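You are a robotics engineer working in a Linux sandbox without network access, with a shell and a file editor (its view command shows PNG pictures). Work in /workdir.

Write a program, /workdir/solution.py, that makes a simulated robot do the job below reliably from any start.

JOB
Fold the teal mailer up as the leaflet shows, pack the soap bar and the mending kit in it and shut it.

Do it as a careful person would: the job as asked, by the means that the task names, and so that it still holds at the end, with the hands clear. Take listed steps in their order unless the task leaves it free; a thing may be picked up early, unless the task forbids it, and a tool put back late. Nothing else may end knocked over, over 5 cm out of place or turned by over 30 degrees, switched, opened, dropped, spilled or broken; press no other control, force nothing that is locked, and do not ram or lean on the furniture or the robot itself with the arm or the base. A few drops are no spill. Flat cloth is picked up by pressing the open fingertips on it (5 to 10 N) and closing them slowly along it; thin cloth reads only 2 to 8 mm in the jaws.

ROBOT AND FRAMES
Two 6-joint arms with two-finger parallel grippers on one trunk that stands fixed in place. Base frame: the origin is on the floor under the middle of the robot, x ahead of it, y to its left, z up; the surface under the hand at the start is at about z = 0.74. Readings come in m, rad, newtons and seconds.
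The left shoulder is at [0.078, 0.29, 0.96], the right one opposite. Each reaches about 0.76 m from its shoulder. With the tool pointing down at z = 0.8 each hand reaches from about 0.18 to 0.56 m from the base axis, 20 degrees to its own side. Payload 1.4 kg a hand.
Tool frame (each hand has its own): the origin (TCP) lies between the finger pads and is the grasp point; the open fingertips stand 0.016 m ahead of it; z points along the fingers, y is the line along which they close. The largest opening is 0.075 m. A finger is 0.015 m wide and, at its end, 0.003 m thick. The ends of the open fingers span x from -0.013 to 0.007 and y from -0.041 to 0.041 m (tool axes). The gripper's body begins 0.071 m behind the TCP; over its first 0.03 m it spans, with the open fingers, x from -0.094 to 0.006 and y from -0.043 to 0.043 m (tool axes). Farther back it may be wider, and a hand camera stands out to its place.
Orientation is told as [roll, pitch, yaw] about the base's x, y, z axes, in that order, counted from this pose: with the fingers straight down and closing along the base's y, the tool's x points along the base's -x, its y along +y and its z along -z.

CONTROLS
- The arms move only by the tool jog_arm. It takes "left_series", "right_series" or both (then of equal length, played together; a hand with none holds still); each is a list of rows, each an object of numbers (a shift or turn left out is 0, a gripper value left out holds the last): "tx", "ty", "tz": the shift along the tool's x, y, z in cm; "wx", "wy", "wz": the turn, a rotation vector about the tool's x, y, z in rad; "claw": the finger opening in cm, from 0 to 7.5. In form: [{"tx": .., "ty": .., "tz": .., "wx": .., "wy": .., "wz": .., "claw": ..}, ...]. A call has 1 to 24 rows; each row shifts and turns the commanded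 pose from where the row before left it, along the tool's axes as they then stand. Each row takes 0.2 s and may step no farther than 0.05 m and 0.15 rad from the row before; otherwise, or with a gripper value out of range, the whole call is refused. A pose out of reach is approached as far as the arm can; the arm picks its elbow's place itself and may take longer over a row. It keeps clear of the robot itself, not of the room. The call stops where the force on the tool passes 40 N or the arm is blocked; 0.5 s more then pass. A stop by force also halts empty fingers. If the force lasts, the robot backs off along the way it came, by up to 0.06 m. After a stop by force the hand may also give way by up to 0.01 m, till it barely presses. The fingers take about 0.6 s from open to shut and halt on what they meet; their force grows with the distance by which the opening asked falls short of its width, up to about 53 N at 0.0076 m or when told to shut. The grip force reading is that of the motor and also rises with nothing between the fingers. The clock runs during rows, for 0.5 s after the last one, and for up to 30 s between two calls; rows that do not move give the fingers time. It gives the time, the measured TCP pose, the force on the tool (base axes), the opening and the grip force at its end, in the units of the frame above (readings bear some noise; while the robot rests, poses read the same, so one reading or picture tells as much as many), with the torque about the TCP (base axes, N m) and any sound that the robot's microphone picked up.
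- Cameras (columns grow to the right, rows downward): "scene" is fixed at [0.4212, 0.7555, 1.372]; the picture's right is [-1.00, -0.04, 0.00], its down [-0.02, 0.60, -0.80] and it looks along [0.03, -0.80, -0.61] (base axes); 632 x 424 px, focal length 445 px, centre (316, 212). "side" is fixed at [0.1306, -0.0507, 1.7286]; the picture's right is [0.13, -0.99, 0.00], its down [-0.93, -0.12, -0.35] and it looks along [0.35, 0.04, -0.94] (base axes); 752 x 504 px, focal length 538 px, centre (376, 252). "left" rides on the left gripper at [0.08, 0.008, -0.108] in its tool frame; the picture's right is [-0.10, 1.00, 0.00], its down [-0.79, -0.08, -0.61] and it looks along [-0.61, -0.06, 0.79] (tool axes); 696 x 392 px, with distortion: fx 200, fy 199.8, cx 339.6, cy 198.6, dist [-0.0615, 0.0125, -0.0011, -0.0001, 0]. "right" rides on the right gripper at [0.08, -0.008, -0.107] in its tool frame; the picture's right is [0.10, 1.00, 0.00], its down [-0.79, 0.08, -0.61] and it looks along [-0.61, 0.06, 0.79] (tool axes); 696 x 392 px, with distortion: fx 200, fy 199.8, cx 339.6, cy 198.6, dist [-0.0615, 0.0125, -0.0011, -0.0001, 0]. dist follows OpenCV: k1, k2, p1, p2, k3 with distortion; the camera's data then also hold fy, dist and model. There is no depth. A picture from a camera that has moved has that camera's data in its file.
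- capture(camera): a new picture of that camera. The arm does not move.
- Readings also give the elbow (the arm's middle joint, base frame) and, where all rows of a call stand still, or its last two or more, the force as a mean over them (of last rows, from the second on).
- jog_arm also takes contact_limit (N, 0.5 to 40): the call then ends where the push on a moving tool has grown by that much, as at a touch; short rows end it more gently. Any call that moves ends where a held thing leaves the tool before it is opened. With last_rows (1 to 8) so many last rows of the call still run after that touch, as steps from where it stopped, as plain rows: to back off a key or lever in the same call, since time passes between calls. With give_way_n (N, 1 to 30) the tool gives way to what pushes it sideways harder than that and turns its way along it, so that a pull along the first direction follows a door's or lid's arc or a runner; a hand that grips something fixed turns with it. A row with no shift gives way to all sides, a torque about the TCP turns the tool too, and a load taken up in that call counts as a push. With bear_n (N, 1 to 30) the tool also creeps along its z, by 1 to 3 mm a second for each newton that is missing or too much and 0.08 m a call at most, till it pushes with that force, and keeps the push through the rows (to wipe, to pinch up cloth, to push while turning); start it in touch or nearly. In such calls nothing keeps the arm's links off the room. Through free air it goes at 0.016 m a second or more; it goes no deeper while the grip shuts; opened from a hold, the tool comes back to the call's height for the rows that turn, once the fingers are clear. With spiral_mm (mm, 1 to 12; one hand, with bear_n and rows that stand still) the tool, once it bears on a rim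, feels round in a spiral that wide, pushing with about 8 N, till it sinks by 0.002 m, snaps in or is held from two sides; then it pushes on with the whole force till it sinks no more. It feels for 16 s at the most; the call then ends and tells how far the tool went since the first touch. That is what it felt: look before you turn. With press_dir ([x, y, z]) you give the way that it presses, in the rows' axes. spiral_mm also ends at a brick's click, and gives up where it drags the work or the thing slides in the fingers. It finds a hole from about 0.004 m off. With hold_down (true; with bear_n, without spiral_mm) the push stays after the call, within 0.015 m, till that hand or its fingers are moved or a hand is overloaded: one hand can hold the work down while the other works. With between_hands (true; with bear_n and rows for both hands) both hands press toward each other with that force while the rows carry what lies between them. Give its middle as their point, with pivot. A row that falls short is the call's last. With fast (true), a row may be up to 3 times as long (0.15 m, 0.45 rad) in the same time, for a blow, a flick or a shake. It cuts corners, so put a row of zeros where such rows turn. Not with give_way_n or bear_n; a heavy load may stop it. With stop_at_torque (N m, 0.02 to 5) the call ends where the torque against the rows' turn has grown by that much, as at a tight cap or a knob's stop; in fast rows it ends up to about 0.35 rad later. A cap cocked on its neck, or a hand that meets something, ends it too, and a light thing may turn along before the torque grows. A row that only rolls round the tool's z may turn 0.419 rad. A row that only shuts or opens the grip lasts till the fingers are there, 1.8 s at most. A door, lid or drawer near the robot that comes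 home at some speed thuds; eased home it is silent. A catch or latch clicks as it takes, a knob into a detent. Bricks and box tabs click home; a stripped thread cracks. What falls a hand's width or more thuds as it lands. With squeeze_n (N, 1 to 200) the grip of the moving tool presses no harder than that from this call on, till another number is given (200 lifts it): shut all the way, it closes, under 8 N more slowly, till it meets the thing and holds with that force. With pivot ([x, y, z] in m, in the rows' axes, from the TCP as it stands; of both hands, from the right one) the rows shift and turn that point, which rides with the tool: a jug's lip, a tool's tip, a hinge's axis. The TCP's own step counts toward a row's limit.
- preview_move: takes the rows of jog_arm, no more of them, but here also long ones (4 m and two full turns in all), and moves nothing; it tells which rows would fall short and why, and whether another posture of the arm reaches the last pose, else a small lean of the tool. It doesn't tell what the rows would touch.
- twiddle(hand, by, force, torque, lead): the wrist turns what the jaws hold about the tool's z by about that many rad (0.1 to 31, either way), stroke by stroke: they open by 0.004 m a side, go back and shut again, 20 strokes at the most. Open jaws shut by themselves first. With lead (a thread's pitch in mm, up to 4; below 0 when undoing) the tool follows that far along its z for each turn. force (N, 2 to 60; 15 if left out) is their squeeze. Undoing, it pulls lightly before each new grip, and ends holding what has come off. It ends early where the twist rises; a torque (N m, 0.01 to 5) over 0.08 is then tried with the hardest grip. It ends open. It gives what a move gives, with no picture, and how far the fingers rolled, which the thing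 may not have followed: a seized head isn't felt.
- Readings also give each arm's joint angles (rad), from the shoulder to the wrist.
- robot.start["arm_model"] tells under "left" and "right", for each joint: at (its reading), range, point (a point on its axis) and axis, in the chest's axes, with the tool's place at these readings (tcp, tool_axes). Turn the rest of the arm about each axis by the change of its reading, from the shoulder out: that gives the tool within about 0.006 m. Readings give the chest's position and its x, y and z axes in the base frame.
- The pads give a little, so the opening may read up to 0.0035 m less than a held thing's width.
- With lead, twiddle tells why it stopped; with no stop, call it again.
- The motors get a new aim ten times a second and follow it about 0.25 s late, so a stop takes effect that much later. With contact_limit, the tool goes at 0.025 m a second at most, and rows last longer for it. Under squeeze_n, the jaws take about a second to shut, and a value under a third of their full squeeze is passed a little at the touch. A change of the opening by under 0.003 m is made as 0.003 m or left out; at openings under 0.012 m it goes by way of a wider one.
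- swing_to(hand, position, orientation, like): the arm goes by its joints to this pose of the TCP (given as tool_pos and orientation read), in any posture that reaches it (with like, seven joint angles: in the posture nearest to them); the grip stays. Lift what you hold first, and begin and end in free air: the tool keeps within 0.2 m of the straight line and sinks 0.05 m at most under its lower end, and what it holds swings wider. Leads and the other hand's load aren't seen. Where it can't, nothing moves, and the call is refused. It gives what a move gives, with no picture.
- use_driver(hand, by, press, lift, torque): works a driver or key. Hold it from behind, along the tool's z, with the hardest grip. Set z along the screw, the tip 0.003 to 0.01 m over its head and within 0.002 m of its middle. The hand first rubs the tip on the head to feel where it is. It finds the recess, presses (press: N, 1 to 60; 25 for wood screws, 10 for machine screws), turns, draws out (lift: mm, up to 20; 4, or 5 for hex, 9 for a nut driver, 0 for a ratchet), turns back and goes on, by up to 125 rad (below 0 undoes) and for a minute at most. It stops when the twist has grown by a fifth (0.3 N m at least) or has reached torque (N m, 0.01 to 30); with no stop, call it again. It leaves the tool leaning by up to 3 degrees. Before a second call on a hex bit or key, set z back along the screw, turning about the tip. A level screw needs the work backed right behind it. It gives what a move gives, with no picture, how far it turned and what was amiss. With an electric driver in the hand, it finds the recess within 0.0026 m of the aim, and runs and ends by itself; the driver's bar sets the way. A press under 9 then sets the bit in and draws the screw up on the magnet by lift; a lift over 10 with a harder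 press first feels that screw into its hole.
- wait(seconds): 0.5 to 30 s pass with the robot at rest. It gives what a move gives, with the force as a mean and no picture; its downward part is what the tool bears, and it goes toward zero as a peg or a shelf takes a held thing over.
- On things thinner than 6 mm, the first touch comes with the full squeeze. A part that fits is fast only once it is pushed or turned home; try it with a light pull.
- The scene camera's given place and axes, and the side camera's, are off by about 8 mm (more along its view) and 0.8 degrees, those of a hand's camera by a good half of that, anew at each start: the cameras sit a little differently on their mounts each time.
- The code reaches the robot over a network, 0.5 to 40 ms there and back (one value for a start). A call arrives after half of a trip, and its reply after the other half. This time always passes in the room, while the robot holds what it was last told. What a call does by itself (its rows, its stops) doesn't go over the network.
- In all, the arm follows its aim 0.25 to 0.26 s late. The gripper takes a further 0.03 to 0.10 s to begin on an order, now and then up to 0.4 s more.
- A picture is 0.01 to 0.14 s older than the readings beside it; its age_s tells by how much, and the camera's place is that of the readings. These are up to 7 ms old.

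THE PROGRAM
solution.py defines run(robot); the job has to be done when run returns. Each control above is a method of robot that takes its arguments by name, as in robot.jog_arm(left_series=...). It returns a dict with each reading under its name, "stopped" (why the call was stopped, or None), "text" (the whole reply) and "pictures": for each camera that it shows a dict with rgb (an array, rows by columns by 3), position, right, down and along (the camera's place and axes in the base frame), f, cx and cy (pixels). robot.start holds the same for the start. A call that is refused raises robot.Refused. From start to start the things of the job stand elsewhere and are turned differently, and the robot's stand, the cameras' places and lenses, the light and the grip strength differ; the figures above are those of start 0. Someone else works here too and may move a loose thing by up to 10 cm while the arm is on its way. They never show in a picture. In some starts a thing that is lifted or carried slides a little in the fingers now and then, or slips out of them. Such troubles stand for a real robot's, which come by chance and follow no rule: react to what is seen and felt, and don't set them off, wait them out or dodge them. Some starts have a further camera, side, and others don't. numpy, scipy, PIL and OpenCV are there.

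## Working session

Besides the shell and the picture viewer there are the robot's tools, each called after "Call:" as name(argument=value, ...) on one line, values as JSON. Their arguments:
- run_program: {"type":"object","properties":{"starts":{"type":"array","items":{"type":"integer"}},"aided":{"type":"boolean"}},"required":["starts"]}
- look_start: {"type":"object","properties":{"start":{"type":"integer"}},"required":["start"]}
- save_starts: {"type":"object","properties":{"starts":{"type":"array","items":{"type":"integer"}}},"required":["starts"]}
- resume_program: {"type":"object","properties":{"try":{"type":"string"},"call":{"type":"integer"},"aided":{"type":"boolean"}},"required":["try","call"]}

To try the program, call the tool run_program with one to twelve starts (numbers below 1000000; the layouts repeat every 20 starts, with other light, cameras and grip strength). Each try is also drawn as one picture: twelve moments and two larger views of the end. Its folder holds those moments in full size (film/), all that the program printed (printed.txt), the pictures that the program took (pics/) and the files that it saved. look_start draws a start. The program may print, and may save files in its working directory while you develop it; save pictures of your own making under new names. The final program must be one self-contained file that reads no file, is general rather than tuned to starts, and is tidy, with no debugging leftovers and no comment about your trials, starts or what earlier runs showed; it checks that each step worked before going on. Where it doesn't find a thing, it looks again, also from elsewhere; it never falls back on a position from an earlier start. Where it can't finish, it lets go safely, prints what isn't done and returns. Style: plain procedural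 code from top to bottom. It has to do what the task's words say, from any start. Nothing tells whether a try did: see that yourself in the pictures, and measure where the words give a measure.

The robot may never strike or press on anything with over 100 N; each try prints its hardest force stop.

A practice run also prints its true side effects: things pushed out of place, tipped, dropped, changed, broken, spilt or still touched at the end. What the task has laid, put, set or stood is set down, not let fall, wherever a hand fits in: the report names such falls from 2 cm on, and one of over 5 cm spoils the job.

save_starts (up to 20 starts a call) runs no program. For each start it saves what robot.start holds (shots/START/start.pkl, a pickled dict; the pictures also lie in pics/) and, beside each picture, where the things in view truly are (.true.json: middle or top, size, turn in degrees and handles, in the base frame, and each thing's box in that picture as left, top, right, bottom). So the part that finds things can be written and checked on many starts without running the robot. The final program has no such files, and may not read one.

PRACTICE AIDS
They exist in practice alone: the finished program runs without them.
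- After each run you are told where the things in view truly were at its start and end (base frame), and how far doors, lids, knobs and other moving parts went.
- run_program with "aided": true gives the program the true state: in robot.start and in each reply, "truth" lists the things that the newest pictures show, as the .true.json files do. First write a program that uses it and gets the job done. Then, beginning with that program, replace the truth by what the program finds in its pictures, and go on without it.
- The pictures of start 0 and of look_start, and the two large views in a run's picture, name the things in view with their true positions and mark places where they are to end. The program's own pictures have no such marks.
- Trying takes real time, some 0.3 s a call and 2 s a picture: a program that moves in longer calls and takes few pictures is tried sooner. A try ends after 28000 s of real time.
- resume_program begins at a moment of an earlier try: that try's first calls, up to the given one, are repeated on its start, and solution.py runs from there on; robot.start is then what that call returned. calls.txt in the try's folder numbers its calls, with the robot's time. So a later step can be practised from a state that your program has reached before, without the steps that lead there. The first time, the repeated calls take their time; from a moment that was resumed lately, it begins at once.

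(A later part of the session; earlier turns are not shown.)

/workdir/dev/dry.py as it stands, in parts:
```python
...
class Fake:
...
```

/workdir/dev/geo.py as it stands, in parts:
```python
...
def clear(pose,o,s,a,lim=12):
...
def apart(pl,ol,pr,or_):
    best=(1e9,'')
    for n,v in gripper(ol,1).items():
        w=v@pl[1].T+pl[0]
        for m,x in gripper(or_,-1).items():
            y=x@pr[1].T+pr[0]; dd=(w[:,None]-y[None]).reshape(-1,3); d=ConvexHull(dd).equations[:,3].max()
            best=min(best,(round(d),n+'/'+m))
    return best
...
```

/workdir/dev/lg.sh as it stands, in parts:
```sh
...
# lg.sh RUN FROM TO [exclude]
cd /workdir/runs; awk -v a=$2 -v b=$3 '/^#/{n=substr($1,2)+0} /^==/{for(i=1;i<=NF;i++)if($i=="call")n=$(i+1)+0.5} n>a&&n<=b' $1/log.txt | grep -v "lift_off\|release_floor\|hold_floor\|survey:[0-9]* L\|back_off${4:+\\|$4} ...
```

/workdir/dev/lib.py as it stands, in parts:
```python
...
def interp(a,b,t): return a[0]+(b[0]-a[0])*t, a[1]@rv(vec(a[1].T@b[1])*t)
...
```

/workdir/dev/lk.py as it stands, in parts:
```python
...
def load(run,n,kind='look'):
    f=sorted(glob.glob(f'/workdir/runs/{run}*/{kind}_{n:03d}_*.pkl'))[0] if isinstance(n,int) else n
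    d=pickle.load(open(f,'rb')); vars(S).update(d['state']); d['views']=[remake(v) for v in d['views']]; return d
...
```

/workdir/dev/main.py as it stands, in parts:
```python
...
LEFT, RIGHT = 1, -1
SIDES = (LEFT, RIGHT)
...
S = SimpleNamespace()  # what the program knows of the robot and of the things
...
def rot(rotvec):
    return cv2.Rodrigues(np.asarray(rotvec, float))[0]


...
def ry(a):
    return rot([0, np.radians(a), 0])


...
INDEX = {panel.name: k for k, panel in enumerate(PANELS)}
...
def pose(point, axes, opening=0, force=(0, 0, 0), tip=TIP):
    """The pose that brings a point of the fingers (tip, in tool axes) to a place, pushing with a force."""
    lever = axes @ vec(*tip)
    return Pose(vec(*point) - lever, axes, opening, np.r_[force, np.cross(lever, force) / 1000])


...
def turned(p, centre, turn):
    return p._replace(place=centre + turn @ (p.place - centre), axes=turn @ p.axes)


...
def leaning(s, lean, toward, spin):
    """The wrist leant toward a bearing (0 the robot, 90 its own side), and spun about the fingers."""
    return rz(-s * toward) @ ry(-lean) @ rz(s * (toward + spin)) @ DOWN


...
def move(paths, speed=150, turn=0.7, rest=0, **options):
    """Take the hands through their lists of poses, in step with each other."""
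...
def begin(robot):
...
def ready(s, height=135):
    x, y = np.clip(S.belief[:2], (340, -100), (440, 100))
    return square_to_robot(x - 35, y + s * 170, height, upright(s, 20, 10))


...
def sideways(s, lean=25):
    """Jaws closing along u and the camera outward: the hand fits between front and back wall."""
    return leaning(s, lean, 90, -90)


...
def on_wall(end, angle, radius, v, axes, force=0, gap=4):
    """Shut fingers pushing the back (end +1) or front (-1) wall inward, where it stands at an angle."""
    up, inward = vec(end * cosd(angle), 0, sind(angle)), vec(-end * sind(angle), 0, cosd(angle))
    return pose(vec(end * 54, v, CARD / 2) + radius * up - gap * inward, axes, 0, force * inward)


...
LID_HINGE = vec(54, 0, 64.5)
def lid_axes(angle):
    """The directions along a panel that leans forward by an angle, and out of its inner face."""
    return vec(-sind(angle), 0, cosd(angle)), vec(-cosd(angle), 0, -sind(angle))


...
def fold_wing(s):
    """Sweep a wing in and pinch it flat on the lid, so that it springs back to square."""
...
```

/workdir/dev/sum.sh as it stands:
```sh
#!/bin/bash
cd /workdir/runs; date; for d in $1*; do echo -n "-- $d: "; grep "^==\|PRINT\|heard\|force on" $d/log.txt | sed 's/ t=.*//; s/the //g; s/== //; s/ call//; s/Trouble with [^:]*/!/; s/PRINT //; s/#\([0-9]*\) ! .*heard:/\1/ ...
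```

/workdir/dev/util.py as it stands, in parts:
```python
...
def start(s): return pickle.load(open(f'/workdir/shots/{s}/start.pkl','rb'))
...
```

```bash
cd /workdir/dev; cat > hs.py <<'E'
import main as M, util, numpy as np, dry, itertools, geo, sys
from main import *
st=util.start(4); f=dry.Fake(st); begin(f); S.belief[:3]=390,0,0; S.flat_x=390
M.glance=lambda *a,**k:None
rec=[]
def jf(s,place,axes,near):
    q,miss=dry.jf0(s,place,axes,near); fr=sys._getframe(1)
    if fr.f_code.co_name=='move': rec.append((s,fr.f_back.f_code.co_name,place,axes,S.arms[s].opening))
    return q,0
M.joints_for=jf
S.folds[:]=0
for k,v in {'front':88,'back':88,'lid':-5,('wing',1):15,('wing',-1):15}.items(): S.folds[INDEX[k]]=v
move({s:ready(s) for s in SIDES}); rec.clear(); fold_wing(LEFT)
W=[r for r in rec if r[0]==1]
M.joints_for=dry.jf0
def ap(h,sel): return min(geo.apart(r[2:4],r[4],h[:2],0) for r in sel)
h0=pose((-12,-30,22),leaning(-1,25,45,-90))
d=[(geo.apart(r[2:4],r[4],h0[:2],0),i,r[1]) for i,r in enumerate(W)]
print([x for x in d if x[0][0]<45][::2])
sel=[W[i] for _,i,_ in sorted(d)[:40:5]]+[W[i] for _,i,n in sorted([x for x in d if x[2]=='fold_wing'])[:8:3]]
A={'F':90,'B':90,'lid':0,'Lo':90,'Ro':90,'Lt':81,'Rt':81,'Li':98,'Ri':98,'Lfe':90,'Lbe':90,'Rfe':90,'Rbe':90,'Rw':92,'Lw':92}
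for u,v,lean,toward,spin in [(-12,30,25,45,-90),(-12,36,25,45,-90),(-12,42,25,45,-90),(-12,30,32,60,-90),(-12,36,30,60,-90),(-12,36,30,70,-90),(-12,36,35,70,-90),(-12,40,30,60,-90),(-12,36,30,60,-70),(-12,36,30,60,-110),(-18,36,30,60,-90),(-18,36,30,75,-90),(-18,36,35,80,-90),(-6,36,30,60,-90),(-6,40,30,50,-90)]:
    h=pose((u,-v,22),leaning(-1,lean,toward,spin))
    print((u,v,lean,toward,spin),ap(h,sel),'|',geo.clear(h[:2],0,-1,A,16),'|',round(dry.jf0(-1,h.place,h.axes,S.arms[-1].aim)[1],1))
E
python hs.py
```

```text
[((43, 'body/body'), 36, 'start_wing'), ((30, 'body/body'), 38, 'start_wing'), ((19, 'body/body'), 40, 'start_wing'), ((16, 'body/body'), 42, 'start_wing'), ((12, 'cam/body'), 44, 'start_wing'), ((12, 'cam/body'), 46, 'start_wing'), ((15, 'body/body'), 48, 'start_wing'), ((18, 'body/body'), 50, 'start_wing'), ((27, 'body/body'), 52, 'start_wing'), ((41, 'body/body'), 54, 'start_wing'), ((40, 'f-1/body'), 89, 'fold_wing'), ((33, 'f-1/body'), 91, 'fold_wing'), ((28, 'f-1/body'), 93, 'fold_wing'), ((39, 'f-1/body'), 95, 'fold_wing'), ((35, 'f-1/body'), 99, 'fold_wing'), ((32, 'f-1/body'), 101, 'fold_wing'), ((38, 'f-1/body'), 103, 'fold_wing')]
(-12, 30, 25, 45, -90) (11, 'g-1/body') | f/base 12, f/F 16, g/F 10, body/Rw 3 | 0.0
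(-12, 36, 25, 45, -90) (11, 'cam/body') | f/base 11, f/F 16, g/F 10, body/Rw 0 | 0.0
(-12, 42, 25, 45, -90) (9, 'cam/body') | f/base 12, f/F 16, g/F 10, g/Rt 15, g/Ri 15, body/Rw -3 | 0.0
(-12, 30, 32, 60, -90) (10, 'body/body') | f/base 11, g/F 10, g/Rt 15, g/Ri 15, body/F 16, body/Rw -5, body/Rt 15, body/Ri 15 | 0.0
(-12, 36, 30, 60, -90) (12, 'body/body') | f/base 11, g/F 11, g/Rt 12, g/Ri 12, body/Rw -7 | 0.0
(-12, 36, 30, 70, -90) (17, 'body/body') | f/base 11, g/F 15, g/Rfe 16, g/Rt 10, g/Ri 10, g/Rw 11, body/Rw -14, wrist/Rw 8 | 0.0
(-12, 36, 35, 70, -90) (26, 'body/body') | f/base 11, g/F 13, g/Rfe 12, g/Ro 11, g/Rt 5, g/Ri 5, f/Ri 16, g/Rw 14, body/Rw -11, body/Ro 14, body/Rt 14, wrist/Rw 8 | 0.0
(-12, 40, 30, 60, -90) (15, 'body/body') | f/base 11, f/Ri 16, g/F 11, g/Rfe 13, g/Ro 15, g/Rt 8, g/Ri 8, body/Rw -7 | 0.0
(-12, 36, 30, 60, -70) (18, 'body/body') | f/base 11, f/F 15, g/F 9, g/Rt 8, g/Ri 8, f/Ri 14, g/Rw 15, g/Ro 13, body/lid 14, body/Rw -11, wrist/Rw 6 | 0.0
(-12, 36, 30, 60, -110) (24, 'body/body') | f/base 11, f/F 10, f/Ri 15, g/F 5, g/Rfe 12, g/Ro 11, g/Rt 7, g/Ri 6, body/Rw -3, body/Ro 15, body/Rt 16 | 0.0
(-18, 36, 30, 60, -90) (12, 'body/body') | f/base 11, f/F 13, g/F 6, g/Rt 12, g/Ri 12, body/Rw -1 | 0.0
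(-18, 36, 30, 75, -90) (19, 'body/body') | f/base 11, g/F 12, g/Rfe 15, g/Rt 10, g/Ri 10, g/Rw 13, body/Rw -13, wrist/Rw 8 | 0.0
(-18, 36, 35, 80, -90) (29, 'body/body') | f/base 11, f/Ri 16, g/F 13, g/Rfe 12, g/Ro 10, g/Rt 4, g/Ri 4, g/Rw 10, body/Rw -15, wrist/Rw 0 | 0.0
(-6, 36, 30, 60, -90) (12, 'body/body') | f/base 11, g/F 16, g/Rt 12, g/Ri 12, g/Rw 13, body/F 16, body/Rw -12, body/Rt 15, wrist/Rw 13 | 0.0
(-6, 40, 30, 50, -90) (9, 'body/body') | f/base 11, g/F 12, g/Rfe 16, g/Rt 11, g/Ri 11, body/Rw -7, body/Rt 16 | 0.0
```

```bash
cd /workdir/dev; cat > hs2.py <<'E'
import main as M, util, numpy as np, dry, itertools, geo, sys
from main import *
st=util.start(4); f=dry.Fake(st); begin(f); S.belief[:3]=390,0,0; S.flat_x=390
move({s:ready(s) for s in SIDES})
s=1
def on_edge(angle, lid, lean, h, r=28):
    up, hinge, axes = lid_axes(lid)[0], LID_HINGE + (0, s * 77, 0), ry(-lid) @ sideways(s, lean)
    return turned(pose(hinge + h * up + (0, s * r, 0), axes, 0), hinge, rot(up * np.radians(s * angle)))
A={'F':90,'B':90,'lid':0,'Lo':90,'Ro':90,'Lt':81,'Rt':81,'Li':98,'Ri':98,'Lfe':90,'Lbe':90,'Rfe':90,'Rbe':90,'Rw':92,'Lw':92}
h0=pose((-12,-30,22),leaning(-1,25,45,-90))
for lid in (-10,0,4):
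  for lean,h in ((50,55),(50,65),(50,72),(40,55),(40,65),(35,70),(60,55),(60,65),(70,65),(80,65)):
    o=[]
    for a in (80,90,100,108):
        p=on_edge(a,lid,lean,h); o.append(geo.apart(p[:2],0,h0[:2],0))
    cl=[geo.clear(on_edge(a,lid,lean,h)[:2],0,1,{**A,'lid':lid,'Lw':a,'tuck':0},14).replace('f/Lw','') for a in (15,108)]
    print(lid,lean,h,' '.join(f'{d}{n}' for d,n in o),'|',cl,[round(dry.jf0(1,*on_edge(a,lid,lean,h)[:2],S.arms[1].aim)[1],1) for a in (15,108)])
E
python hs2.py
```

```text
-10 50 55 34body/body 21body/body 17body/body 12g-1/body | [' -2, g/Lw -2', ' -2, g/Lw -2'] [np.float64(0.0), np.float64(0.0)]
-10 50 65 37body/body 30body/body 23cam/body 16g-1/body | [' -2, g/Lw -1', 'f/lid 13,  -2, g/Lw -1'] [np.float64(0.0), np.float64(0.0)]
-10 50 72 41body/body 36body/body 27cam/body 22g-1/body | [' -2, g/Lw 4', 'f/lid 14,  -2, g/Lw 4'] [np.float64(0.0), np.float64(0.0)]
-10 40 55 36body/body 26body/body 22body/body 21body/body | [' -2, g/Lw -2', 'f/lid 14,  -2, g/tuck 3, g/Lw -2, body/tuck 11'] [np.float64(0.0), np.float64(0.0)]
-10 40 65 40body/body 35body/body 31body/body 28g-1/body | [' -2, g/Lw 1', 'f/lid 13,  -2, g/tuck 5, g/Lw 1'] [np.float64(0.0), np.float64(0.0)]
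-10 35 70 48body/body 42body/body 37body/body 31cam/wrist | [' -2, g/Lw 6', 'f/lid 13,  -2, g/tuck 0, g/Lw 6'] [np.float64(0.0), np.float64(0.0)]
-10 60 55 33body/body 14body/body 9body/body 1cam/body | [' -2, g/Lw -2', ' -2, g/Lw -2'] [np.float64(0.0), np.float64(0.0)]
-10 60 65 35body/body 22body/body 18body/body 6cam/body | [' -2, g/Lw -2', ' -2, g/Lw -2'] [np.float64(0.0), np.float64(0.0)]
-10 70 65 33body/body 13body/body 8body/body 0body/wrist | [' -2, g/Lw -2', ' -2, g/Lw -2'] [np.float64(0.0), np.float64(0.0)]
-10 80 65 29body/body 9body/body -4body/body -11body/wrist | [' -2, g/Lw -1', ' -2, g/Lw -1'] [np.float64(0.0), np.float64(0.0)]
0 50 55 30body/body 13body/body 10body/body 7body/wrist | [' -2, g/Lw -2', ' -2, g/Lw -2'] [np.float64(0.0), np.float64(0.0)]
0 50 65 33body/body 22body/body 19body/body 11body/wrist | [' -2, g/Lw -1', 'f/lid 13,  -2, g/Lw -1'] [np.float64(0.0), np.float64(0.0)]
0 50 72 35body/body 28body/body 23cam/body 14body/wrist | [' -2, g/Lw 4', 'f/lid 14,  -2, g/Lw 4'] [np.float64(0.0), np.float64(0.0)]
0 40 55 32body/body 20body/body 17body/body 14g-1/body | [' -2, g/Lw -2', 'f/lid 14,  -2, g/tuck 3, g/Lw -2, body/tuck 11'] [np.float64(0.0), np.float64(0.0)]
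0 40 65 35body/body 29body/body 27body/body 18g-1/body | [' -2, g/Lw 1', 'f/lid 13,  -2, g/tuck 5, g/Lw 1'] [np.float64(0.0), np.float64(0.0)]
0 35 70 40body/body 37body/body 31f-1/body 23g-1/body | [' -2, g/Lw 6', 'f/lid 13,  -2, g/tuck 0, g/Lw 6'] [np.float64(0.0), np.float64(0.0)]
0 60 55 28body/body 9body/body 0body/body -5body/wrist | [' -2, g/Lw -2', ' -2, g/Lw -2'] [np.float64(0.0), np.float64(0.0)]
0 60 65 31body/body 12body/body 9body/body -2body/wrist | [' -2, g/Lw -2', ' -2, g/Lw -2'] [np.float64(0.0), np.float64(0.0)]
0 70 65 28body/body 8body/body -3body/body -8body/wrist | [' -2, g/Lw -2', ' -2, g/Lw -2'] [np.float64(0.0), np.float64(0.0)]
0 80 65 24body/body 4body/body -16body/body -17body/body | [' -2, g/Lw -1', ' -2, g/Lw -1'] [np.float64(0.0), np.float64(0.0)]
4 50 55 28body/body 11body/body 6body/body 2body/wrist | [' -2, g/Lw -2', ' -2, g/Lw -2'] [np.float64(0.0), np.float64(0.0)]
4 50 65 31body/body 17body/body 15body/body 6body/wrist | [' -2, g/Lw -1', 'f/lid 13,  -2, g/Lw -1'] [np.float64(0.0), np.float64(0.0)]
4 50 72 33body/body 24body/body 19body/wrist 8body/wrist | [' -2, g/Lw 4', 'f/lid 14,  -2, g/Lw 4'] [np.float64(0.0), np.float64(0.0)]
4 40 55 30body/body 16body/body 14body/body 13body/body | [' -2, g/Lw -2', 'f/lid 14,  -2, g/tuck 3, g/Lw -2, body/tuck 11'] [np.float64(0.0), np.float64(0.0)]
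4 40 65 33body/body 26body/body 24body/body 17g-1/body | [' -2, g/Lw 1', 'f/lid 13,  -2, g/tuck 5, g/Lw 1'] [np.float64(0.0), np.float64(0.0)]
4 35 70 37body/body 34body/body 30f-1/body 22g-1/body | [' -2, g/Lw 6', 'f/lid 13,  -2, g/tuck 0, g/Lw 6'] [np.float64(0.0), np.float64(0.0)]
4 60 55 26body/body 7body/body -5body/body -7body/wrist | [' -2, g/Lw -2', ' -2, g/Lw -2'] [np.float64(0.0), np.float64(0.0)]
4 60 65 29body/body 10body/body 4body/body -4body/wrist | [' -2, g/Lw -2', ' -2, g/Lw -2'] [np.float64(0.0), np.float64(0.0)]
4 70 65 26body/body 6body/body -8body/body -9body/body | [' -2, g/Lw -2', ' -2, g/Lw -2'] [np.float64(0.0), np.float64(0.0)]
4 80 65 22body/body 2body/body -19body/body -23body/body | [' -2, g/Lw -1', ' -2, g/Lw -1'] [np.float64(0.0), np.float64(0.0)]
```

```bash
cd /workdir/dev; grep -h "start_wing" ../runs/099_*/log.txt | grep "Lw=\|Rw=" | sed 's/<attempt.*//' | cut -c1-150 | head -40; cat >> hs2.py <<'E'
print()
sel=[on_edge(a,lid,42,65) for a in (90,96,102) for lid in (-8,2)]
for u,v,lean,toward,spin in itertools.product((-12,-17),(26,32),(25,30),(45,55),(-90,-105)):
    h=pose((u,-v,22),leaning(-1,lean,toward,spin))
    print((u,v,lean,toward,spin),min(geo.apart(p[:2],0,h[:2],0) for p in sel),'|',geo.clear(h[:2],0,-1,A,12).replace('f/base 11','').replace('f/base 12',''))
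E
python hs2.py | tail -33
```

```text
#324 start_wing:1455 L48,69,124 e0,1,-1 F0,0,2 o2.2 | Lw=106 | 6,3,1,0
#325 start_wing:1456 L51,93,123 e0,1,-1 F0,0,-1 o2.2 | Lw=59 | 6,3,1,0
#326 start_wing:1457 L51,93,123 e0,1,-1 F0,0,0 o30.2 | Lw=54 | 6,3,1,0
#346 start_wing:1455 R43,-69,118 e-4,0,-7 F-1,0,4 o2.2 | lid=-22 Rw=106 | 6,3,1,1
#347 start_wing:1456 R45,-94,117 e-5,-2,-7 F0,0,1 o2.2 | Rw=59 | 6,3,1,1
#348 start_wing:1457 R46,-94,117 e-4,-2,-7 F0,0,1 o30.2 | Rw=54 | 6,3,1,1
#364 start_wing:1455 L46,69,124 e-1,1,-1 F0,0,1 o2.0 | Lw=107 | -2,-7,1,-1
#365 start_wing:1456 L48,94,122 e-1,2,-2 F0,0,1 o2.0 | Lw=59 | -2,-7,1,-1
#366 start_wing:1457 L48,93,122 e-2,1,-2 F0,0,0 o30.0 | Lw=54 | -2,-7,1,-1
#386 start_wing:1455 R49,-69,125 e1,-1,-1 F0,0,1 o2.0 | Rw=106 | -1,-7,1,-1
#387 start_wing:1456 R51,-93,123 e0,-1,-1 F-1,0,1 o2.0 | Rw=58 | -1,-7,1,-1
#388 start_wing:1457 R51,-93,123 e0,-1,-1 F0,0,1 o30.0 | Rw=54 | -1,-7,1,-1
#321 start_wing:1455 L46,70,122 e-1,1,-3 F-1,0,2 o2.1 | Lw=107 | 2,0,1,0
#322 start_wing:1456 L48,94,120 e-1,2,-4 F-1,1,1 o2.1 | Lw=59 | 2,0,1,0
#323 start_wing:1457 L48,94,119 e-1,2,-5 F-1,0,1 o30.1 | Lw=54 | 2,0,1,0
#341 start_wing:1452 R74,-104,117 e-1,1,1 F0,0,1 o2.1 | Rw=-2 | 4,0,1,0
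#343 start_wing:1455 R48,-68,125 e0,0,0 F0,0,0 o2.1 | Rw=106 | 4,0,1,0
#344 start_wing:1456 R51,-93,123 e0,-1,-1 F-1,0,1 o2.1 | Rw=58 | 4,0,1,0
#345 start_wing:1457 R51,-93,123 e0,-1,-1 F-1,0,1 o30.1 | Rw=54 | 4,0,1,0
#321 start_wing:1455 L48,69,125 e0,0,-1 F0,0,2 o2.3 | Lw=106 | 5,-1,1,-1
#322 start_wing:1456 L50,93,124 e-1,1,-1 F1,0,-1 o2.3 | Lw=58 | 5,-1,1,-1
#323 start_wing:1457 L51,93,124 e-1,1,-1 F1,-1,-1 o30.0 | F=90 Lw=54 | 5,-1,1,-1
#343 start_wing:1455 R46,-67,120 e-4,1,-5 F0,0,2 o2.3 | lid=-24 Rw=107 | 5,-1,1,-1
#344 start_wing:1456 R49,-94,120 e-4,-2,-5 F0,0,0 o2.3 | Rw=59 | 5,-1,1,-1
#345 start_wing:1457 R50,-93,120 e-2,-1,-5 F0,0,0 o30.0 | Rw=54 | 5,-1,1,-1
#363 start_wing:1455 L48,69,125 e1,1,0 F0,0,1 o2.2 | Lw=106 | -1,0,1,0
#364 start_wing:1456 L51,93,123 e0,1,-1 F0,0,1 o2.2 | Lw=58 | -1,0,1,0
#365 start_wing:1457 L50,93,121 e0,1,-4 F-1,0,1 o30.0 | Lw=54 | -1,0,1,0
#383 start_wing:1452 R74,-105,120 e0,0,4 F0,0,0 o2.2 | Rw=-3 | -1,0,1,0
#385 start_wing:1455 R47,-68,128 e0,0,3 F0,0,-1 o2.2 | Rw=108 | -1,0,1,0
#386 start_wing:1456 R49,-93,127 e0,-1,2 F0,0,0 o2.2 | Rw=59 | -1,0,1,0
#387 start_wing:1457 R49,-92,125 e-1,-1,0 F-1,0,1 o30.0 | Rw=54 | -1,0,1,0
#308 start_wing:1452 L65,105,118 e-1,1,-1 F0,0,0 o2.1 | Lw=13 | -3,-9,1,-1
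#310 start_wing:1455 L46,68,125 e-1,0,0 F0,0,1 o2.1 | Lw=106 | -3,-9,1,-1
#311 start_wing:1456 L48,94,124 e-2,2,-1 F0,0,0 o2.1 | Lw=58 | -3,-9,1,-1
#312 start_wing:1457 L48,93,120 e-2,1,-4 F0,0,1 o29.9 | Lw=54 | -3,-9,1,-1
#332 start_wing:1455 R48,-68,124 e0,0,-1 F0,0,1 o2.1 | Rw=107 | -3,-9,1,-2
#333 start_wing:1456 R50,-92,122 e-1,0,-2 F0,0,2 o2.1 | Rw=59 | -3,-9,1,-2
#334 start_wing:1457 R51,-92,122 e0,0,-2 F0,0,1 o29.9 | Rw=54 | -3,-9,1,-2
#314 start_wing:1455 L49,69,123 e0,1,-3 F-1,0,3 o2.3 | Lw=106 | -3,4,1,1

(-12, 26, 25, 45, -90) (20, 'g-1/body') | , g/F 10, body/Rw 5
(-12, 26, 25, 45, -105) (17, 'g-1/body') | , f/F 10, g/F 4
(-12, 26, 25, 55, -90) (23, 'body/body') | , body/Rw -0
(-12, 26, 25, 55, -105) (18, 'g-1/body') | , f/F 12, g/F 8, body/Rw 8
(-12, 26, 30, 45, -90) (18, 'body/body') | , g/F 6, body/Rw 5
(-12, 26, 30, 45, -105) (19, 'body/body') | , f/F 9, g/F 2, body/Rw 11
(-12, 26, 30, 55, -90) (18, 'body/body') | , g/F 9, body/Rw -2
(-12, 26, 30, 55, -105) (16, 'body/body') | , f/F 10, g/F 6, body/Rw 3
(-12, 32, 25, 45, -90) (23, 'cam/body') | , g/F 10, body/Rw 2
(-12, 32, 25, 45, -105) (20, 'g-1/body') | , f/F 10, g/F 5, body/Rw 11
(-12, 32, 25, 55, -90) (22, 'body/body') | , body/Rw -4
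(-12, 32, 25, 55, -105) (20, 'body/body') | , f/F 11, g/F 8, body/Rw 3
(-12, 32, 30, 45, -90) (18, 'body/body') | , g/F 6, body/Rw 3
(-12, 32, 30, 45, -105) (21, 'body/body') | , f/F 9, g/F 2, body/Rw 8
(-12, 32, 30, 55, -90) (19, 'body/body') | f/base 10, g/F 9, body/Rw -4
(-12, 32, 30, 55, -105) (16, 'body/body') | , f/F 10, g/F 6, g/Rt 11, g/Ri 11, body/Rw 1
(-17, 26, 25, 45, -90) (20, 'cam/body') | , g/F 6, body/Rw 7
(-17, 26, 25, 45, -105) (19, 'cam/body') | , f/F 8, g/F 1
(-17, 26, 25, 55, -90) (21, 'body/body') | , g/F 9, body/Rw 1
(-17, 26, 25, 55, -105) (18, 'body/body') | , f/F 8, g/F 4, body/Rw 10
(-17, 26, 30, 45, -90) (17, 'body/body') | f/base 10, f/F 11, g/F 2, body/Rw 8
(-17, 26, 30, 45, -105) (22, 'body/body') | , f/F 7, g/F -1
(-17, 26, 30, 55, -90) (16, 'body/body') | , g/F 5, body/Rw 2
(-17, 26, 30, 55, -105) (16, 'body/body') | , f/F 7, g/F 2, body/Rw 6
(-17, 32, 25, 45, -90) (19, 'cam/body') | , f/F 12, g/F 6, body/Rw 4
(-17, 32, 25, 45, -105) (20, 'body/body') | , f/F 7, g/F 1
(-17, 32, 25, 55, -90) (21, 'body/body') | , g/F 9, body/Rw -1
(-17, 32, 25, 55, -105) (18, 'body/body') | f/F 9, g/F 4, body/Rw 4
(-17, 32, 30, 45, -90) (16, 'body/body') | , f/F 10, g/F 2, body/Rw 7
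(-17, 32, 30, 45, -105) (24, 'body/body') | , f/F 6, g/F -1, body/Rw 10
(-17, 32, 30, 55, -90) (18, 'body/body') | , g/F 5, body/Rw 1
(-17, 32, 30, 55, -105) (20, 'body/body') | f/base 10, f/F 8, g/F 3, g/Rt 12, body/Rw 4
```

```bash
cd /workdir/dev; cat > hs3.py <<'E'
import main as M, util, numpy as np, dry, itertools, geo, sys
from main import *
st=util.start(4); f=dry.Fake(st); begin(f); S.belief[:3]=435,0,0; S.flat_x=390
move({s:ready(s) for s in SIDES})
def on_front(angle,v1,t1,l1):
    return on_wall(-1, angle, 52, np.interp(angle, (100, 140), (35, v1)),
                   leaning(LEFT, np.interp(angle, (145, 160), (42, l1)), np.interp(angle, (100, 140), (25, t1)), -90), 0, 4.5)
A={'F':160,'B':82,'lid':-21,'Lt':14,'Rt':14,'Li':4,'Ri':4,'Lbe':-34,'Rbe':-34,'Lfe':-40,'Rfe':-40}
for (u,v,l),(v1,t1,l1) in itertools.product([(16,48,35),(16,54,35),(20,54,38),(16,58,35)],[(48,40,36),(54,40,36),(54,48,36),(58,40,36)]):
    h=pose((u,-v,3),sideways(-1,l))
    print((u,v,l),(v1,t1,l1),[ '%d%s'%geo.apart(on_front(a,v1,t1,l1)[:2],0,h[:2],0) for a in (105,120,132,145,154,163,168)],'|',geo.clear(h[:2],0,-1,A,12),'|',geo.clear(on_front(163,v1,t1,l1)[:2],0,1,A,10))
E
python hs3.py;  grep -h "raise_front_wall" ../runs/099_start1[0-9]/log.txt | sed 's/<attempt:[0-9]*//' | cut -c1-150 | head -24
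```

```text
(16, 48, 35) (48, 40, 36) ['49body/body', '38g1/body', '32g1/body', '31g1/body', '21g1/body', '15g1/body', '16g1/body'] | f/base -2, f/F 2, f/Rfe 12, g/F 2, g/Rfe 12, body/lid 10, body/Rbe 12, body/Rw 6 | f/F -2
(16, 48, 35) (54, 40, 36) ['49body/body', '39g1/body', '36g1/body', '36g1/body', '26g1/body', '21g1/body', '22body/body'] | f/base -2, f/F 2, f/Rfe 12, g/F 2, g/Rfe 12, body/lid 10, body/Rbe 12, body/Rw 6 | f/base 9, f/F -1
(16, 48, 35) (54, 48, 36) ['49body/body', '37g1/body', '41g1/body', '43g-1/body', '33g-1/body', '26g-1/body', '27g-1/body'] | f/base -2, f/F 2, f/Rfe 12, g/F 2, g/Rfe 12, body/lid 10, body/Rbe 12, body/Rw 6 | f/F -1, f/base 10
(16, 48, 35) (58, 40, 36) ['49body/body', '39g1/body', '39g1/body', '40g-1/body', '29g1/body', '25g1/body', '26body/body'] | f/base -2, f/F 2, f/Rfe 12, g/F 2, g/Rfe 12, body/lid 10, body/Rbe 12, body/Rw 6 | f/base 9, f/F -1
(16, 54, 35) (48, 40, 36) ['50body/body', '39g1/body', '37g1/body', '36g1/body', '26g1/body', '21g1/body', '22body/body'] | f/base -2, f/F 1, f/Rfe 7, g/F 1, g/Rfe 7, body/lid 11, body/Rw 8 | f/F -2
(16, 54, 35) (54, 40, 36) ['50body/body', '40g1/body', '41g1/body', '41g-1/body', '31g1/body', '27g1/body', '27g1/body'] | f/base -2, f/F 1, f/Rfe 7, g/F 1, g/Rfe 7, body/lid 11, body/Rw 8 | f/base 9, f/F -1
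(16, 54, 35) (54, 48, 36) ['50body/body', '42g1/body', '47g-1/body', '48g-1/body', '38g-1/body', '32g-1/body', '33g-1/body'] | f/base -2, f/F 1, f/Rfe 7, g/F 1, g/Rfe 7, body/lid 11, body/Rw 8 | f/F -1, f/base 10
(16, 54, 35) (58, 40, 36) ['50body/body', '40g1/body', '44g1/body', '45g-1/body', '34g-1/body', '30g1/body', '31g1/body'] | f/base -2, f/F 1, f/Rfe 7, g/F 1, g/Rfe 7, body/lid 11, body/Rw 8 | f/base 9, f/F -1
(20, 54, 38) (48, 40, 36) ['55body/body', '45g1/body', '44g1/body', '43g1/body', '32g1/body', '27g1/body', '28g1/body'] | f/base -2, f/F 5, f/Rfe 7, g/F 5, g/Rfe 7, body/lid 10, body/Rw 4, cam/Ri 9 | f/F -2
(20, 54, 38) (54, 40, 36) ['56body/body', '46g1/body', '48g1/body', '48g-1/body', '37g1/body', '33g1/body', '34body/body'] | f/base -2, f/F 5, f/Rfe 7, g/F 5, g/Rfe 7, body/lid 10, body/Rw 4, cam/Ri 9 | f/base 9, f/F -1
(20, 54, 38) (54, 48, 36) ['56g1/body', '48g1/body', '53g-1/body', '55g-1/body', '45g-1/body', '39g-1/body', '40g-1/body'] | f/base -2, f/F 5, f/Rfe 7, g/F 5, g/Rfe 7, body/lid 10, body/Rw 4, cam/Ri 9 | f/F -1, f/base 10
(20, 54, 38) (58, 40, 36) ['56body/body', '47g1/body', '51g1/body', '51g-1/body', '41g-1/body', '37body/body', '38body/body'] | f/base -2, f/F 5, f/Rfe 7, g/F 5, g/Rfe 7, body/lid 10, body/Rw 4, cam/Ri 9 | f/base 9, f/F -1
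(16, 58, 35) (48, 40, 36) ['50body/body', '40g1/body', '41g1/body', '40g-1/body', '29g1/body', '25g1/body', '26body/body'] | f/base -2, f/F 1, f/Rfe 4, g/F 1, g/Rfe 4, body/lid 12, body/Rw 8 | f/F -2
(16, 58, 35) (54, 40, 36) ['51body/body', '42g1/body', '45g1/body', '45g-1/body', '34g-1/body', '30g1/body', '31g1/body'] | f/base -2, f/F 1, f/Rfe 4, g/F 1, g/Rfe 4, body/lid 12, body/Rw 8 | f/base 9, f/F -1
(16, 58, 35) (54, 48, 36) ['51g1/body', '45g1/body', '50g-1/body', '52g-1/body', '42g-1/body', '36g-1/body', '37g-1/body'] | f/base -2, f/F 1, f/Rfe 4, g/F 1, g/Rfe 4, body/lid 12, body/Rw 8 | f/F -1, f/base 10
(16, 58, 35) (58, 40, 36) ['51body/body', '44g1/body', '47g1/body', '48g-1/body', '38g-1/body', '34g1/body', '35g1/body'] | f/base -2, f/F 1, f/Rfe 4, g/F 1, g/Rfe 4, body/lid 12, body/Rw 8 | f/base 9, f/F -1
#132 raise_front_wall:1088 L-140,34,33 e-2,4,-2 F0,0,1 |  | 7,4,1,1
#133 LOOK glance:808<raise_front_wall:1089 90/100 at 430,1,-3 d-1,1,0 err 8,3,1,1 |  
#134 raise_front_wall:1090 L-109,36,8 e-4,1,-2 F3,-1,-2 |  | 8,3,1,1
#135 raise_front_wall:1091 L-13,45,11 e-9,-3,-5 F7,-1,-24 | F=161 Lo=0 Lfe=-77 Rfe=-77 | 8,3,1,1
#137 raise_front_wall:1094 L-85,36,42 e-1,1,-2 F0,0,0 | F=86 Lfe=-39 Rfe=-39 | 9,3,1,1
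#138 raise_front_wall:1095 L-81,148,119 e-1,-2,-1 F0,0,1 |  | 9,3,1,1
#141 raise_front_wall:1088 L-139,33,33 e-1,3,-2 F0,0,0 |  | -1,-9,1,-2
#142 LOOK glance:808<raise_front_wall:1089 86/107 at 436,-5,0 d-1,0,0 err 0,-9,1,-1 | Rt=15(10) 
#143 raise_front_wall:1090 L-107,38,8 e-2,3,-3 F1,0,-1 |  | 0,-9,1,-1
#144 raise_front_wall:1091 L-16,46,9 e-12,-2,-8 F7,0,-24 | F=161 Lfe=-76 Rfe=-76 | 0,-9,1,-1
#146 raise_front_wall:1094 L-84,37,43 e0,2,-2 F-1,0,1 | F=86 Lfe=-38 Rfe=-38 | 1,-9,1,-1
#147 raise_front_wall:1095 L-79,149,120 e1,-1,0 F-1,0,1 |  | 1,-9,1,-1
#116 raise_front_wall:1088 L-138,31,31 e0,1,-4 F-1,0,1 |  | 4,-2,1,-1
#117 LOOK glance:808<raise_front_wall:1089 65/93 at 437,0,0 d0,0,0 err 4,-2,1,0 | Lbe=-44(-39) 
#118 raise_front_wall:1090 L-107,37,7 e-2,2,-3 F0,0,-1 |  | 4,-2,1,0
#119 raise_front_wall:1091 L-22,42,9 e-17,-6,-8 F8,0,-23 | F=161 Lo=0 Lfe=-77 Rfe=-77 | 4,-2,1,0
#121 raise_front_wall:1094 L-85,36,41 e-1,0,-3 F0,0,0 | F=87 Lfe=-39 Rfe=-39 | 4,-2,1,0
#122 raise_front_wall:1095 L-81,148,118 e-1,-2,-2 F-1,1,2 |  | 4,-2,1,0
#131 raise_front_wall:1088 L-139,33,34 e-1,3,-1 F1,0,0 |  | 6,-3,1,-1
#132 LOOK glance:808<raise_front_wall:1089 96/99 at 435,-2,1 d-1,0,0 err 7,-4,1,-1 |  
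#133 raise_front_wall:1090 L-109,38,9 e-4,3,-1 F2,-1,-2 |  | 7,-4,1,-1
#134 raise_front_wall:1091 L-17,49,8 e-13,1,-9 F7,-1,-25 | F=161 Lfe=-76 Rfe=-76 | 10,-3,1,-2
#136 raise_front_wall:1094 L-85,36,42 e-1,1,-2 F0,0,0 | F=86 Lfe=-38 Rfe=-38 | 10,-3,1,-2
#137 raise_front_wall:1095 L-80,149,121 e0,-1,1 F0,0,0 |  | 10,-3,1,-2
```

```bash
cd /workdir/runs; grep -l "left the tool" */log.txt | wc -l; grep -h "left the tool" 09[0-9]*/log.txt | sed 's/^#[0-9]* ! //; s/:[0-9]*//' | cut -c1-140 | sed 's/row [0-9]*//' | sort | uniq -c | sort -rn | head -20; grep -h "carry" 09[5-9]*/log.txt | grep -o " o[0-9.]*" | sort | uniq -c; for d in 100_*; do echo $d $(wc -l < $d/calls.txt) $(tail -1 $d/calls.txt); done; grep -h "ITEM" 099*/log.txt | awk '$4>0.05 || 0' | head -30
```

```text
36
     30 latch_side stopped in  (left hand): the held thing left the tool; the commanded pose is now the measured one
     14 latch_side stopped in  (right hand): the held thing left the tool; the commanded pose is now the measured one
      1 lock_side stopped in  (left hand): the held thing left the tool; the commanded pose is now the measured one
      1  stopped in  (left hand) the held thing left the tool; the commanded pose is now the measured one
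      4  o46.2
      6  o46.3
     26  o46.4
     24  o46.5
      6  o46.6
     17  o46.7
      1  o47.1
      3  o49.0
      4  o49.5
     27  o49.6
     28  o49.7
     16  o49.8
100_start10001 423 423 795.3 s capture
100_start1004 403 403 759.4 s capture
100_start11002 398 398 757.6 s capture
100_start12003 404 404 772.0 s capture
100_start2005 428 428 837.1 s capture
100_start3006 430 430 825.0 s capture
100_start4008 428 428 787.9 s capture
100_start5010 420 420 790.1 s capture
100_start6012 398 398 750.7 s capture
100_start7015 417 417 776.2 s capture
100_start8017 403 403 773.5 s capture
100_start9013 403 403 758.9 s capture
#23 ITEM mending kit 0.014 392,-329,57 err -9,-4,-1
#25 ITEM mending kit 0.008 392,-328,57 err -9,-3,-1
#276 ITEM soap bar 0.025 372,367,134 err 0,-1,-2
#278 ITEM soap bar 0.026 373,367,134 err 1,-1,-2
#285 ITEM soap bar 0.016 379,33,180 err -6,-3,-1
#297 ITEM mending kit 0.019 385,-344,0 err -12,-5,-1
#299 ITEM mending kit 0.022 384,-344,0 err -13,-5,-1
#306 ITEM mending kit 0.012 380,-32,-1 err -8,-3,-1
#23 ITEM soap bar 0.020 391,269,63 err -3,8,1
#25 ITEM soap bar 0.021 391,269,63 err -3,8,1
#316 ITEM soap bar 0.026 384,343,0 err -7,8,1
#318 ITEM soap bar 0.025 383,343,0 err -8,8,1
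#325 ITEM soap bar 0.015 383,33,181 err 2,6,1
#337 ITEM mending kit 0.012 292,-392,72 err 6,2,1
#339 ITEM mending kit 0.011 292,-392,72 err 6,2,1
#346 ITEM mending kit 0.007 378,-29,0 err 4,7,1
#147 ITEM soap bar 0.017 489,339,72 err -5,8,0
#149 ITEM soap bar 0.012 488,339,72 err -6,8,0
#273 ITEM soap bar 0.026 477,343,-1 err -7,4,0
#275 ITEM soap bar 0.024 477,343,-1 err -7,4,0
#282 ITEM soap bar 0.016 378,34,0 err -2,1,0
#294 ITEM mending kit 0.016 388,-345,27 err 0,0,1
#296 ITEM mending kit 0.015 388,-344,27 err 0,1,1
#303 ITEM mending kit 0.014 380,-31,-3 err -1,1,-1
#23 ITEM mending kit 0.019 471,-227,118 err 1,3,1
#25 ITEM mending kit 0.017 470,-227,118 err 0,3,1
#273 ITEM soap bar 0.019 508,331,-2 err -7,5,0
#275 ITEM soap bar 0.019 508,330,-2 err -7,4,0
#282 ITEM soap bar 0.013 383,32,179 err -3,2,0
#294 ITEM mending kit 0.014 469,-345,0 err 0,0,0
```

```bash
cd /workdir/dev; ./sum.sh 099; ls ../runs | sed 's/_.*//' | sort -u | tail -12
```

```text
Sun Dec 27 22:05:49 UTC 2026
-- 099_start11: ;room kit 21;slide 36;curl 46;start back 54;slide 75;raise back 85;slide 100;start front 110;raise front 128;left ears 143;pull left ears 161;lock left 184;194 FORCE latch_side;207 click, click;right ears 216;lock right 234;248 click, click;slide 264;pack soap 274;pack kit 295;left wing 316;right wing 338;tuck flap 360;shutting lid 376;The mailer is folded, packed and shut.;end 406;
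-- 099_start13: ;room soap 21;slide 36;slide 46;slide 56;curl 66;start back 74;raise back 94;slide 109;start front 119;raise front 137;left ears 152;pull left ears 170;177 FORCE pull_wall;lock left 196;210 click, click;right ears 226;lock right 244;255 FORCE latch_side;!: a move was cut short (stopped row 2 (right hand): forc;lock right 274;288 click, click;slide 304;pack soap 314;pack kit 335;left wing 356;right wing 378;tuck flap 400;!: a pose is out of right arm's reach.;tuck flap 418;!: a pose is out of right arm's reach.;tuck flap 436;!: a pose is out of right arm's reach.;tuck flap 454;!: a pose is out of right arm's reach.;tuck flap 472;!: a pose is out of right arm's reach.;Stopped: tuck flap does not succeed. Not done: foldi;end 498;
-- 099_start14: ;slide 21;slide 31;curl 41;start back 49;raise back 69;slide 84;start front 94;raise front 112;left ears 127;room soap 145;pull left ears 160;lock left 183;197 click, click;right ears 213;lock right 231;245 click, click;slide 261;pack soap 271;pack kit 292;left wing 313;right wing 335;tuck flap 357;shutting lid 373;The mailer is folded, packed and shut.;end 403;
-- 099_start16: ;room kit 21;slide 36;slide 46;curl 56;start back 64;raise back 84;slide 99;start front 109;raise front 127;left ears 142;pull left ears 160;lock left 183;204 click, click;right ears 213;lock right 231;245 click, click;slide 261;pack soap 271;pack kit 292;left wing 313;right wing 335;tuck flap 357;shutting lid 373;The mailer is folded, packed and shut.;end 403;
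-- 099_start18: ;room soap 21;slide 36;slide 46;slide 56;curl 66;start back 74;slide 96;start back 106;raise back 126;slide 141;start front 151;raise front 169;left ears 184;pull left ears 202;lock left 225;239 click, click;right ears 255;lock right 273;287 click, click;slide 303;pack soap 313;pack kit 334;left wing 355;right wing 377;tuck flap 399;shutting lid 415;The mailer is folded, packed and shut.;end 445;
-- 099_start19: ;room kit 21;slide 36;curl 46;start back 54;raise back 74;slide 89;start front 99;raise front 117;left ears 132;pull left ears 150;lock left 173;187 FORCE latch_side;196 click, click;right ears 205;lock right 223;236 click, click;slide 250;pack soap 260;pack kit 281;left wing 302;right wing 324;tuck flap 346;shutting lid 362;The mailer is folded, packed and shut.;end 392;
-- 099_start20: ;room soap 21;slide 36;curl 46;start back 54;raise back 74;slide 89;start front 99;raise front 117;left ears 132;pull left ears 150;157 FORCE pull_wall;lock left 176;197 click, click;right ears 206;lock right 224;236 click, click;slide 254;pack soap 264;pack kit 285;left wing 306;right wing 328;tuck flap 350;shutting lid 366;The mailer is folded, packed and shut.;end 396;
-- 099_start21: ;room kit 21;slide 36;slide 46;curl 56;start back 64;raise back 84;slide 99;start front 109;raise front 127;left ears 142;pull left ears 160;lock left 183;196 click, click;right ears 210;lock right 228;241 click, click;slide 255;pack soap 265;pack kit 286;left wing 307;right wing 329;tuck flap 351;shutting lid 367;The mailer is folded, packed and shut.;end 397;
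-- 099_start22: ;room soap 21;slide 36;slide 46;curl 56;start back 64;raise back 84;slide 99;start front 109;raise front 127;left ears 142;pull left ears 160;lock left 183;197 click, click;right ears 213;lock right 231;245 click, click;slide 261;pack soap 271;pack kit 292;left wing 313;right wing 335;tuck flap 357;shutting lid 373;The mailer is folded, packed and shut.;end 403;
-- 099_start23: ;room soap 21;slide 36;slide 46;curl 56;start back 64;raise back 85;slide 100;start front 110;raise front 128;left ears 143;pull left ears 161;lock left 184;198 FORCE latch_side;207 click, click;right ears 216;lock right 234;248 click, click;slide 264;pack soap 274;pack kit 295;left wing 316;right wing 338;tuck flap 360;shutting lid 376;The mailer is folded, packed and shut.;end 406;
-- 099_start7: ;room kit 21;slide 36;slide 46;curl 56;start back 64;raise back 85;slide 100;start front 110;raise front 128;left ears 143;pull left ears 161;lock left 184;205 click, click;right ears 214;lock right 232;244 click, click;slide 262;pack soap 272;pack kit 293;left wing 314;right wing 336;tuck flap 358;shutting lid 374;The mailer is folded, packed and shut.;end 404;
-- 099_start9: ;room soap 21;room kit 36;slide 51;slide 61;curl 71;start back 79;raise back 100;slide 115;start front 125;raise front 143;left ears 158;pull left ears 176;lock left 199;213 click, click;right ears 229;lock right 247;261 click, click;slide 277;pack soap 287;pack kit 308;left wing 329;right wing 351;tuck flap 373;shutting lid 389;The mailer is folded, packed and shut.;end 419;
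089
090
091
092
093
094
095
096
097
098
099
100
```

```bash
cd /workdir/dev; cat > an_move.py <<'E'
import pickle,glob,sys,numpy as np,main
for d in sorted(glob.glob('../runs/'+sys.argv[1]+'*')):
    last={}; o=[]
    for f in sorted(glob.glob(d+'/look_*.pkl')):
        x=pickle.load(open(f,'rb'))
        for k in ('soap bar','mending kit'):
            t=x['truth'].get(k)
            if t:
                p=np.r_[np.array(t['centre'])*1000,t['yaw']]
                if k in last and np.linalg.norm(p[:2]-last[k][:2])>6: o.append(f"{f.split('_')[-2]} {k[:4]} {last[k].round().astype(int).tolist()}->{p.round().astype(int).tolist()}")
                last[k]=p
    print(d[8:],'; '.join(o))
E
python an_move.py 09[5-9]
```

```text
095_start15 147 mend [425, -328, 749, 140]->[423, -341, 749, -180]; 301 soap [431, 367, 749, 149]->[377, 33, 837, -178]; 312 soap [377, 33, 837, -178]->[401, 32, 752, 180]; 322 mend [423, -341, 749, -180]->[379, -31, 835, 179]; 333 mend [379, -31, 835, 179]->[405, -30, 752, 180]; 365 soap [404, 27, 752, 178]->[410, 23, 752, 174]; 381 soap [410, 23, 752, 174]->[417, 17, 752, 170]; 381 mend [412, -36, 752, 173]->[417, -43, 752, 169]; 391 soap [417, 17, 752, 170]->[401, 33, 752, -180]; 391 mend [417, -43, 752, 169]->[411, -26, 752, 180]; 423 soap [406, 30, 752, 177]->[414, 24, 752, 173]; 423 mend [415, -29, 752, 177]->[419, -35, 752, 172]
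095_start17 036 mend [498, -250, 749, -16]->[479, -334, 749, 2]; 281 soap [395, 374, 749, -94]->[374, 40, 838, -179]; 292 soap [374, 40, 838, -179]->[397, 40, 752, 180]; 302 mend [479, -334, 749, 2]->[374, -25, 840, -1]; 313 mend [374, -25, 840, -1]->[397, -23, 752, 0]; 329 soap [397, 40, 752, 180]->[404, 34, 752, 176]; 329 mend [397, -23, 752, 0]->[401, -29, 752, -3]; 345 soap [404, 34, 752, 176]->[410, 29, 752, 172]; 355 soap [410, 29, 752, 172]->[400, 41, 752, -180]; 355 mend [404, -34, 752, -7]->[403, -23, 752, 1]; 371 soap [400, 41, 752, -180]->[405, 37, 752, 177]; 371 mend [403, -23, 752, 1]->[407, -28, 752, -2]; 387 soap [405, 37, 752, 177]->[412, 31, 752, 173]; 387 mend [407, -28, 752, -2]->[411, -34, 752, -7]; 403 soap [412, 31, 752, 173]->[418, 24, 752, 170]; 403 mend [411, -34, 752, -7]->[413, -42, 752, -10]
095_start4 036 mend [326, -274, 749, -30]->[385, -346, 749, -1]; 281 soap [396, 370, 749, -13]->[386, 27, 838, -1]; 292 soap [386, 27, 838, -1]->[408, 26, 752, -2]; 302 mend [385, -346, 749, -1]->[387, -37, 834, -2]; 313 mend [387, -37, 834, -2]->[411, -36, 752, -2]; 387 soap [424, 15, 752, -11]->[408, 26, 752, -3]; 387 mend [425, -45, 752, -11]->[418, -33, 752, -2]
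095_start7 043 mend [313, -265, 749, -98]->[226, -233, 749, -102]
095_start8 036 mend [421, -242, 749, -20]->[420, -337, 749, 1]; 282 soap [454, 414, 749, 111]->[378, 37, 838, -179]; 293 soap [378, 37, 838, -179]->[400, 36, 752, -180]; 303 mend [420, -337, 749, 1]->[380, -27, 841, 0]; 314 mend [380, -27, 841, 0]->[401, -29, 752, 1]; 330 soap [399, 34, 752, -179]->[404, 30, 752, 178]; 346 soap [404, 30, 752, 178]->[411, 23, 752, 174]; 346 mend [405, -33, 752, -2]->[408, -40, 752, -5]; 372 soap [416, 20, 752, 171]->[402, 37, 752, -180]; 372 mend [411, -43, 752, -8]->[407, -26, 752, 1]; 388 soap [402, 37, 752, -180]->[408, 34, 752, 177]; 404 soap [408, 34, 752, 177]->[413, 29, 752, 174]; 404 mend [411, -29, 752, -3]->[415, -34, 752, -5]
096_start4 
097_start4 358 mend [415, -35, 752, -1]->[423, -30, 752, 3]; 436 soap [420, 36, 752, 3]->[412, 29, 752, -5]; 436 mend [427, -28, 752, 5]->[408, -36, 752, -4]; 453 soap [412, 29, 752, -5]->[420, 23, 752, 3]; 453 mend [408, -36, 752, -4]->[426, -42, 752, 5]
098_start4 
099_start11 036 mend [401, -325, 749, 58]->[397, -339, 749, 1]; 284 soap [372, 368, 749, -44]->[385, 36, 839, 1]; 295 soap [385, 36, 839, 1]->[407, 35, 752, -1]; 305 mend [397, -339, 749, 1]->[388, -29, 840, 0]; 316 mend [388, -29, 840, 0]->[408, -27, 752, 0]
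099_start13 036 soap [394, 261, 749, 62]->[391, 335, 749, -1]; 324 soap [391, 335, 749, -1]->[381, 27, 839, 0]; 335 soap [381, 27, 839, 0]->[399, 25, 752, -1]; 345 mend [286, -394, 749, -109]->[374, -36, 840, -1]; 356 mend [374, -36, 840, -1]->[398, -37, 752, 0]
099_start14 160 soap [494, 331, 749, -108]->[484, 339, 749, 179]; 281 soap [484, 339, 749, 179]->[380, 33, 839, -180]; 292 soap [380, 33, 839, -180]->[403, 33, 752, 178]; 302 mend [388, -345, 749, 26]->[381, -32, 840, -2]; 313 mend [381, -32, 840, -2]->[399, -32, 752, -1]
099_start16 036 mend [470, -230, 749, 117]->[469, -345, 749, 180]; 281 soap [515, 326, 749, -2]->[386, 30, 841, -1]; 292 soap [386, 30, 841, -1]->[405, 32, 752, -2]; 302 mend [469, -345, 749, 180]->[383, -29, 837, 177]; 313 mend [383, -29, 837, 177]->[409, -29, 752, 178]
099_start18 036 soap [531, 243, 749, -164]->[479, 342, 749, 179]; 323 soap [478, 342, 749, 180]->[373, 33, 836, 180]; 334 soap [373, 33, 836, 180]->[397, 31, 752, 179]; 344 mend [503, -423, 749, -58]->[373, -29, 842, -1]; 355 mend [373, -29, 842, -1]->[399, -29, 752, -1]; 377 mend [399, -29, 752, -1]->[405, -27, 752, -1]
099_start19 036 mend [450, -254, 749, -58]->[442, -351, 749, -2]; 270 soap [467, 484, 749, -141]->[375, 28, 839, 179]; 281 soap [375, 28, 839, 179]->[396, 26, 752, 176]; 291 mend [442, -351, 749, -2]->[373, -36, 840, -3]; 302 mend [373, -36, 840, -3]->[390, -40, 752, -3]
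099_start20 036 soap [449, 330, 749, 41]->[447, 343, 749, 0]; 274 soap [447, 343, 749, 0]->[374, 36, 837, 1]; 285 soap [374, 36, 837, 1]->[400, 34, 752, 0]; 295 mend [491, -334, 749, -180]->[375, -29, 841, 180]; 306 mend [375, -29, 841, 180]->[398, -31, 752, -179]
099_start21 036 mend [440, -246, 749, 104]->[439, -333, 749, -178]; 275 soap [389, 405, 749, -18]->[375, 38, 838, 2]; 286 soap [375, 38, 838, 2]->[399, 38, 752, 1]; 296 mend [439, -333, 749, -178]->[376, -24, 840, -180]; 307 mend [376, -24, 840, -180]->[397, -22, 752, -179]; 351 soap [400, 38, 752, 1]->[406, 36, 752, 1]
099_start22 036 soap [365, 246, 749, 29]->[374, 346, 749, 1]; 281 soap [374, 346, 749, 1]->[376, 37, 820, 3]; 292 soap [376, 37, 820, 3]->[401, 39, 752, 1]; 302 mend [381, -439, 749, 48]->[374, -26, 841, 0]; 313 mend [374, -26, 841, 0]->[397, -27, 752, 1]
099_start23 036 soap [402, 251, 749, -63]->[397, 344, 749, 0]; 284 soap [397, 344, 749, 0]->[373, 39, 838, 0]; 295 soap [373, 39, 838, 0]->[394, 37, 752, -1]; 305 mend [370, -348, 749, 110]->[369, -26, 840, 179]; 316 mend [369, -26, 840, 179]->[394, -24, 752, 180]
099_start7 036 mend [313, -265, 749, -98]->[386, -335, 749, -180]; 282 soap [309, 427, 749, 59]->[373, 40, 837, 2]; 293 soap [373, 40, 837, 2]->[395, 38, 752, 0]; 303 mend [386, -335, 749, -180]->[374, -26, 839, -180]; 314 mend [374, -26, 839, -180]->[396, -27, 752, -179]
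099_start9 036 soap [403, 329, 749, 101]->[398, 349, 749, -179]; 051 mend [395, -277, 749, 111]->[394, -335, 749, -178]; 297 soap [398, 349, 749, -179]->[376, 40, 836, -178]; 308 soap [376, 40, 836, -178]->[395, 40, 752, -180]; 318 mend [394, -335, 749, -178]->[374, -24, 840, 180]; 329 mend [374, -24, 840, 180]->[396, -23, 752, 180]
```

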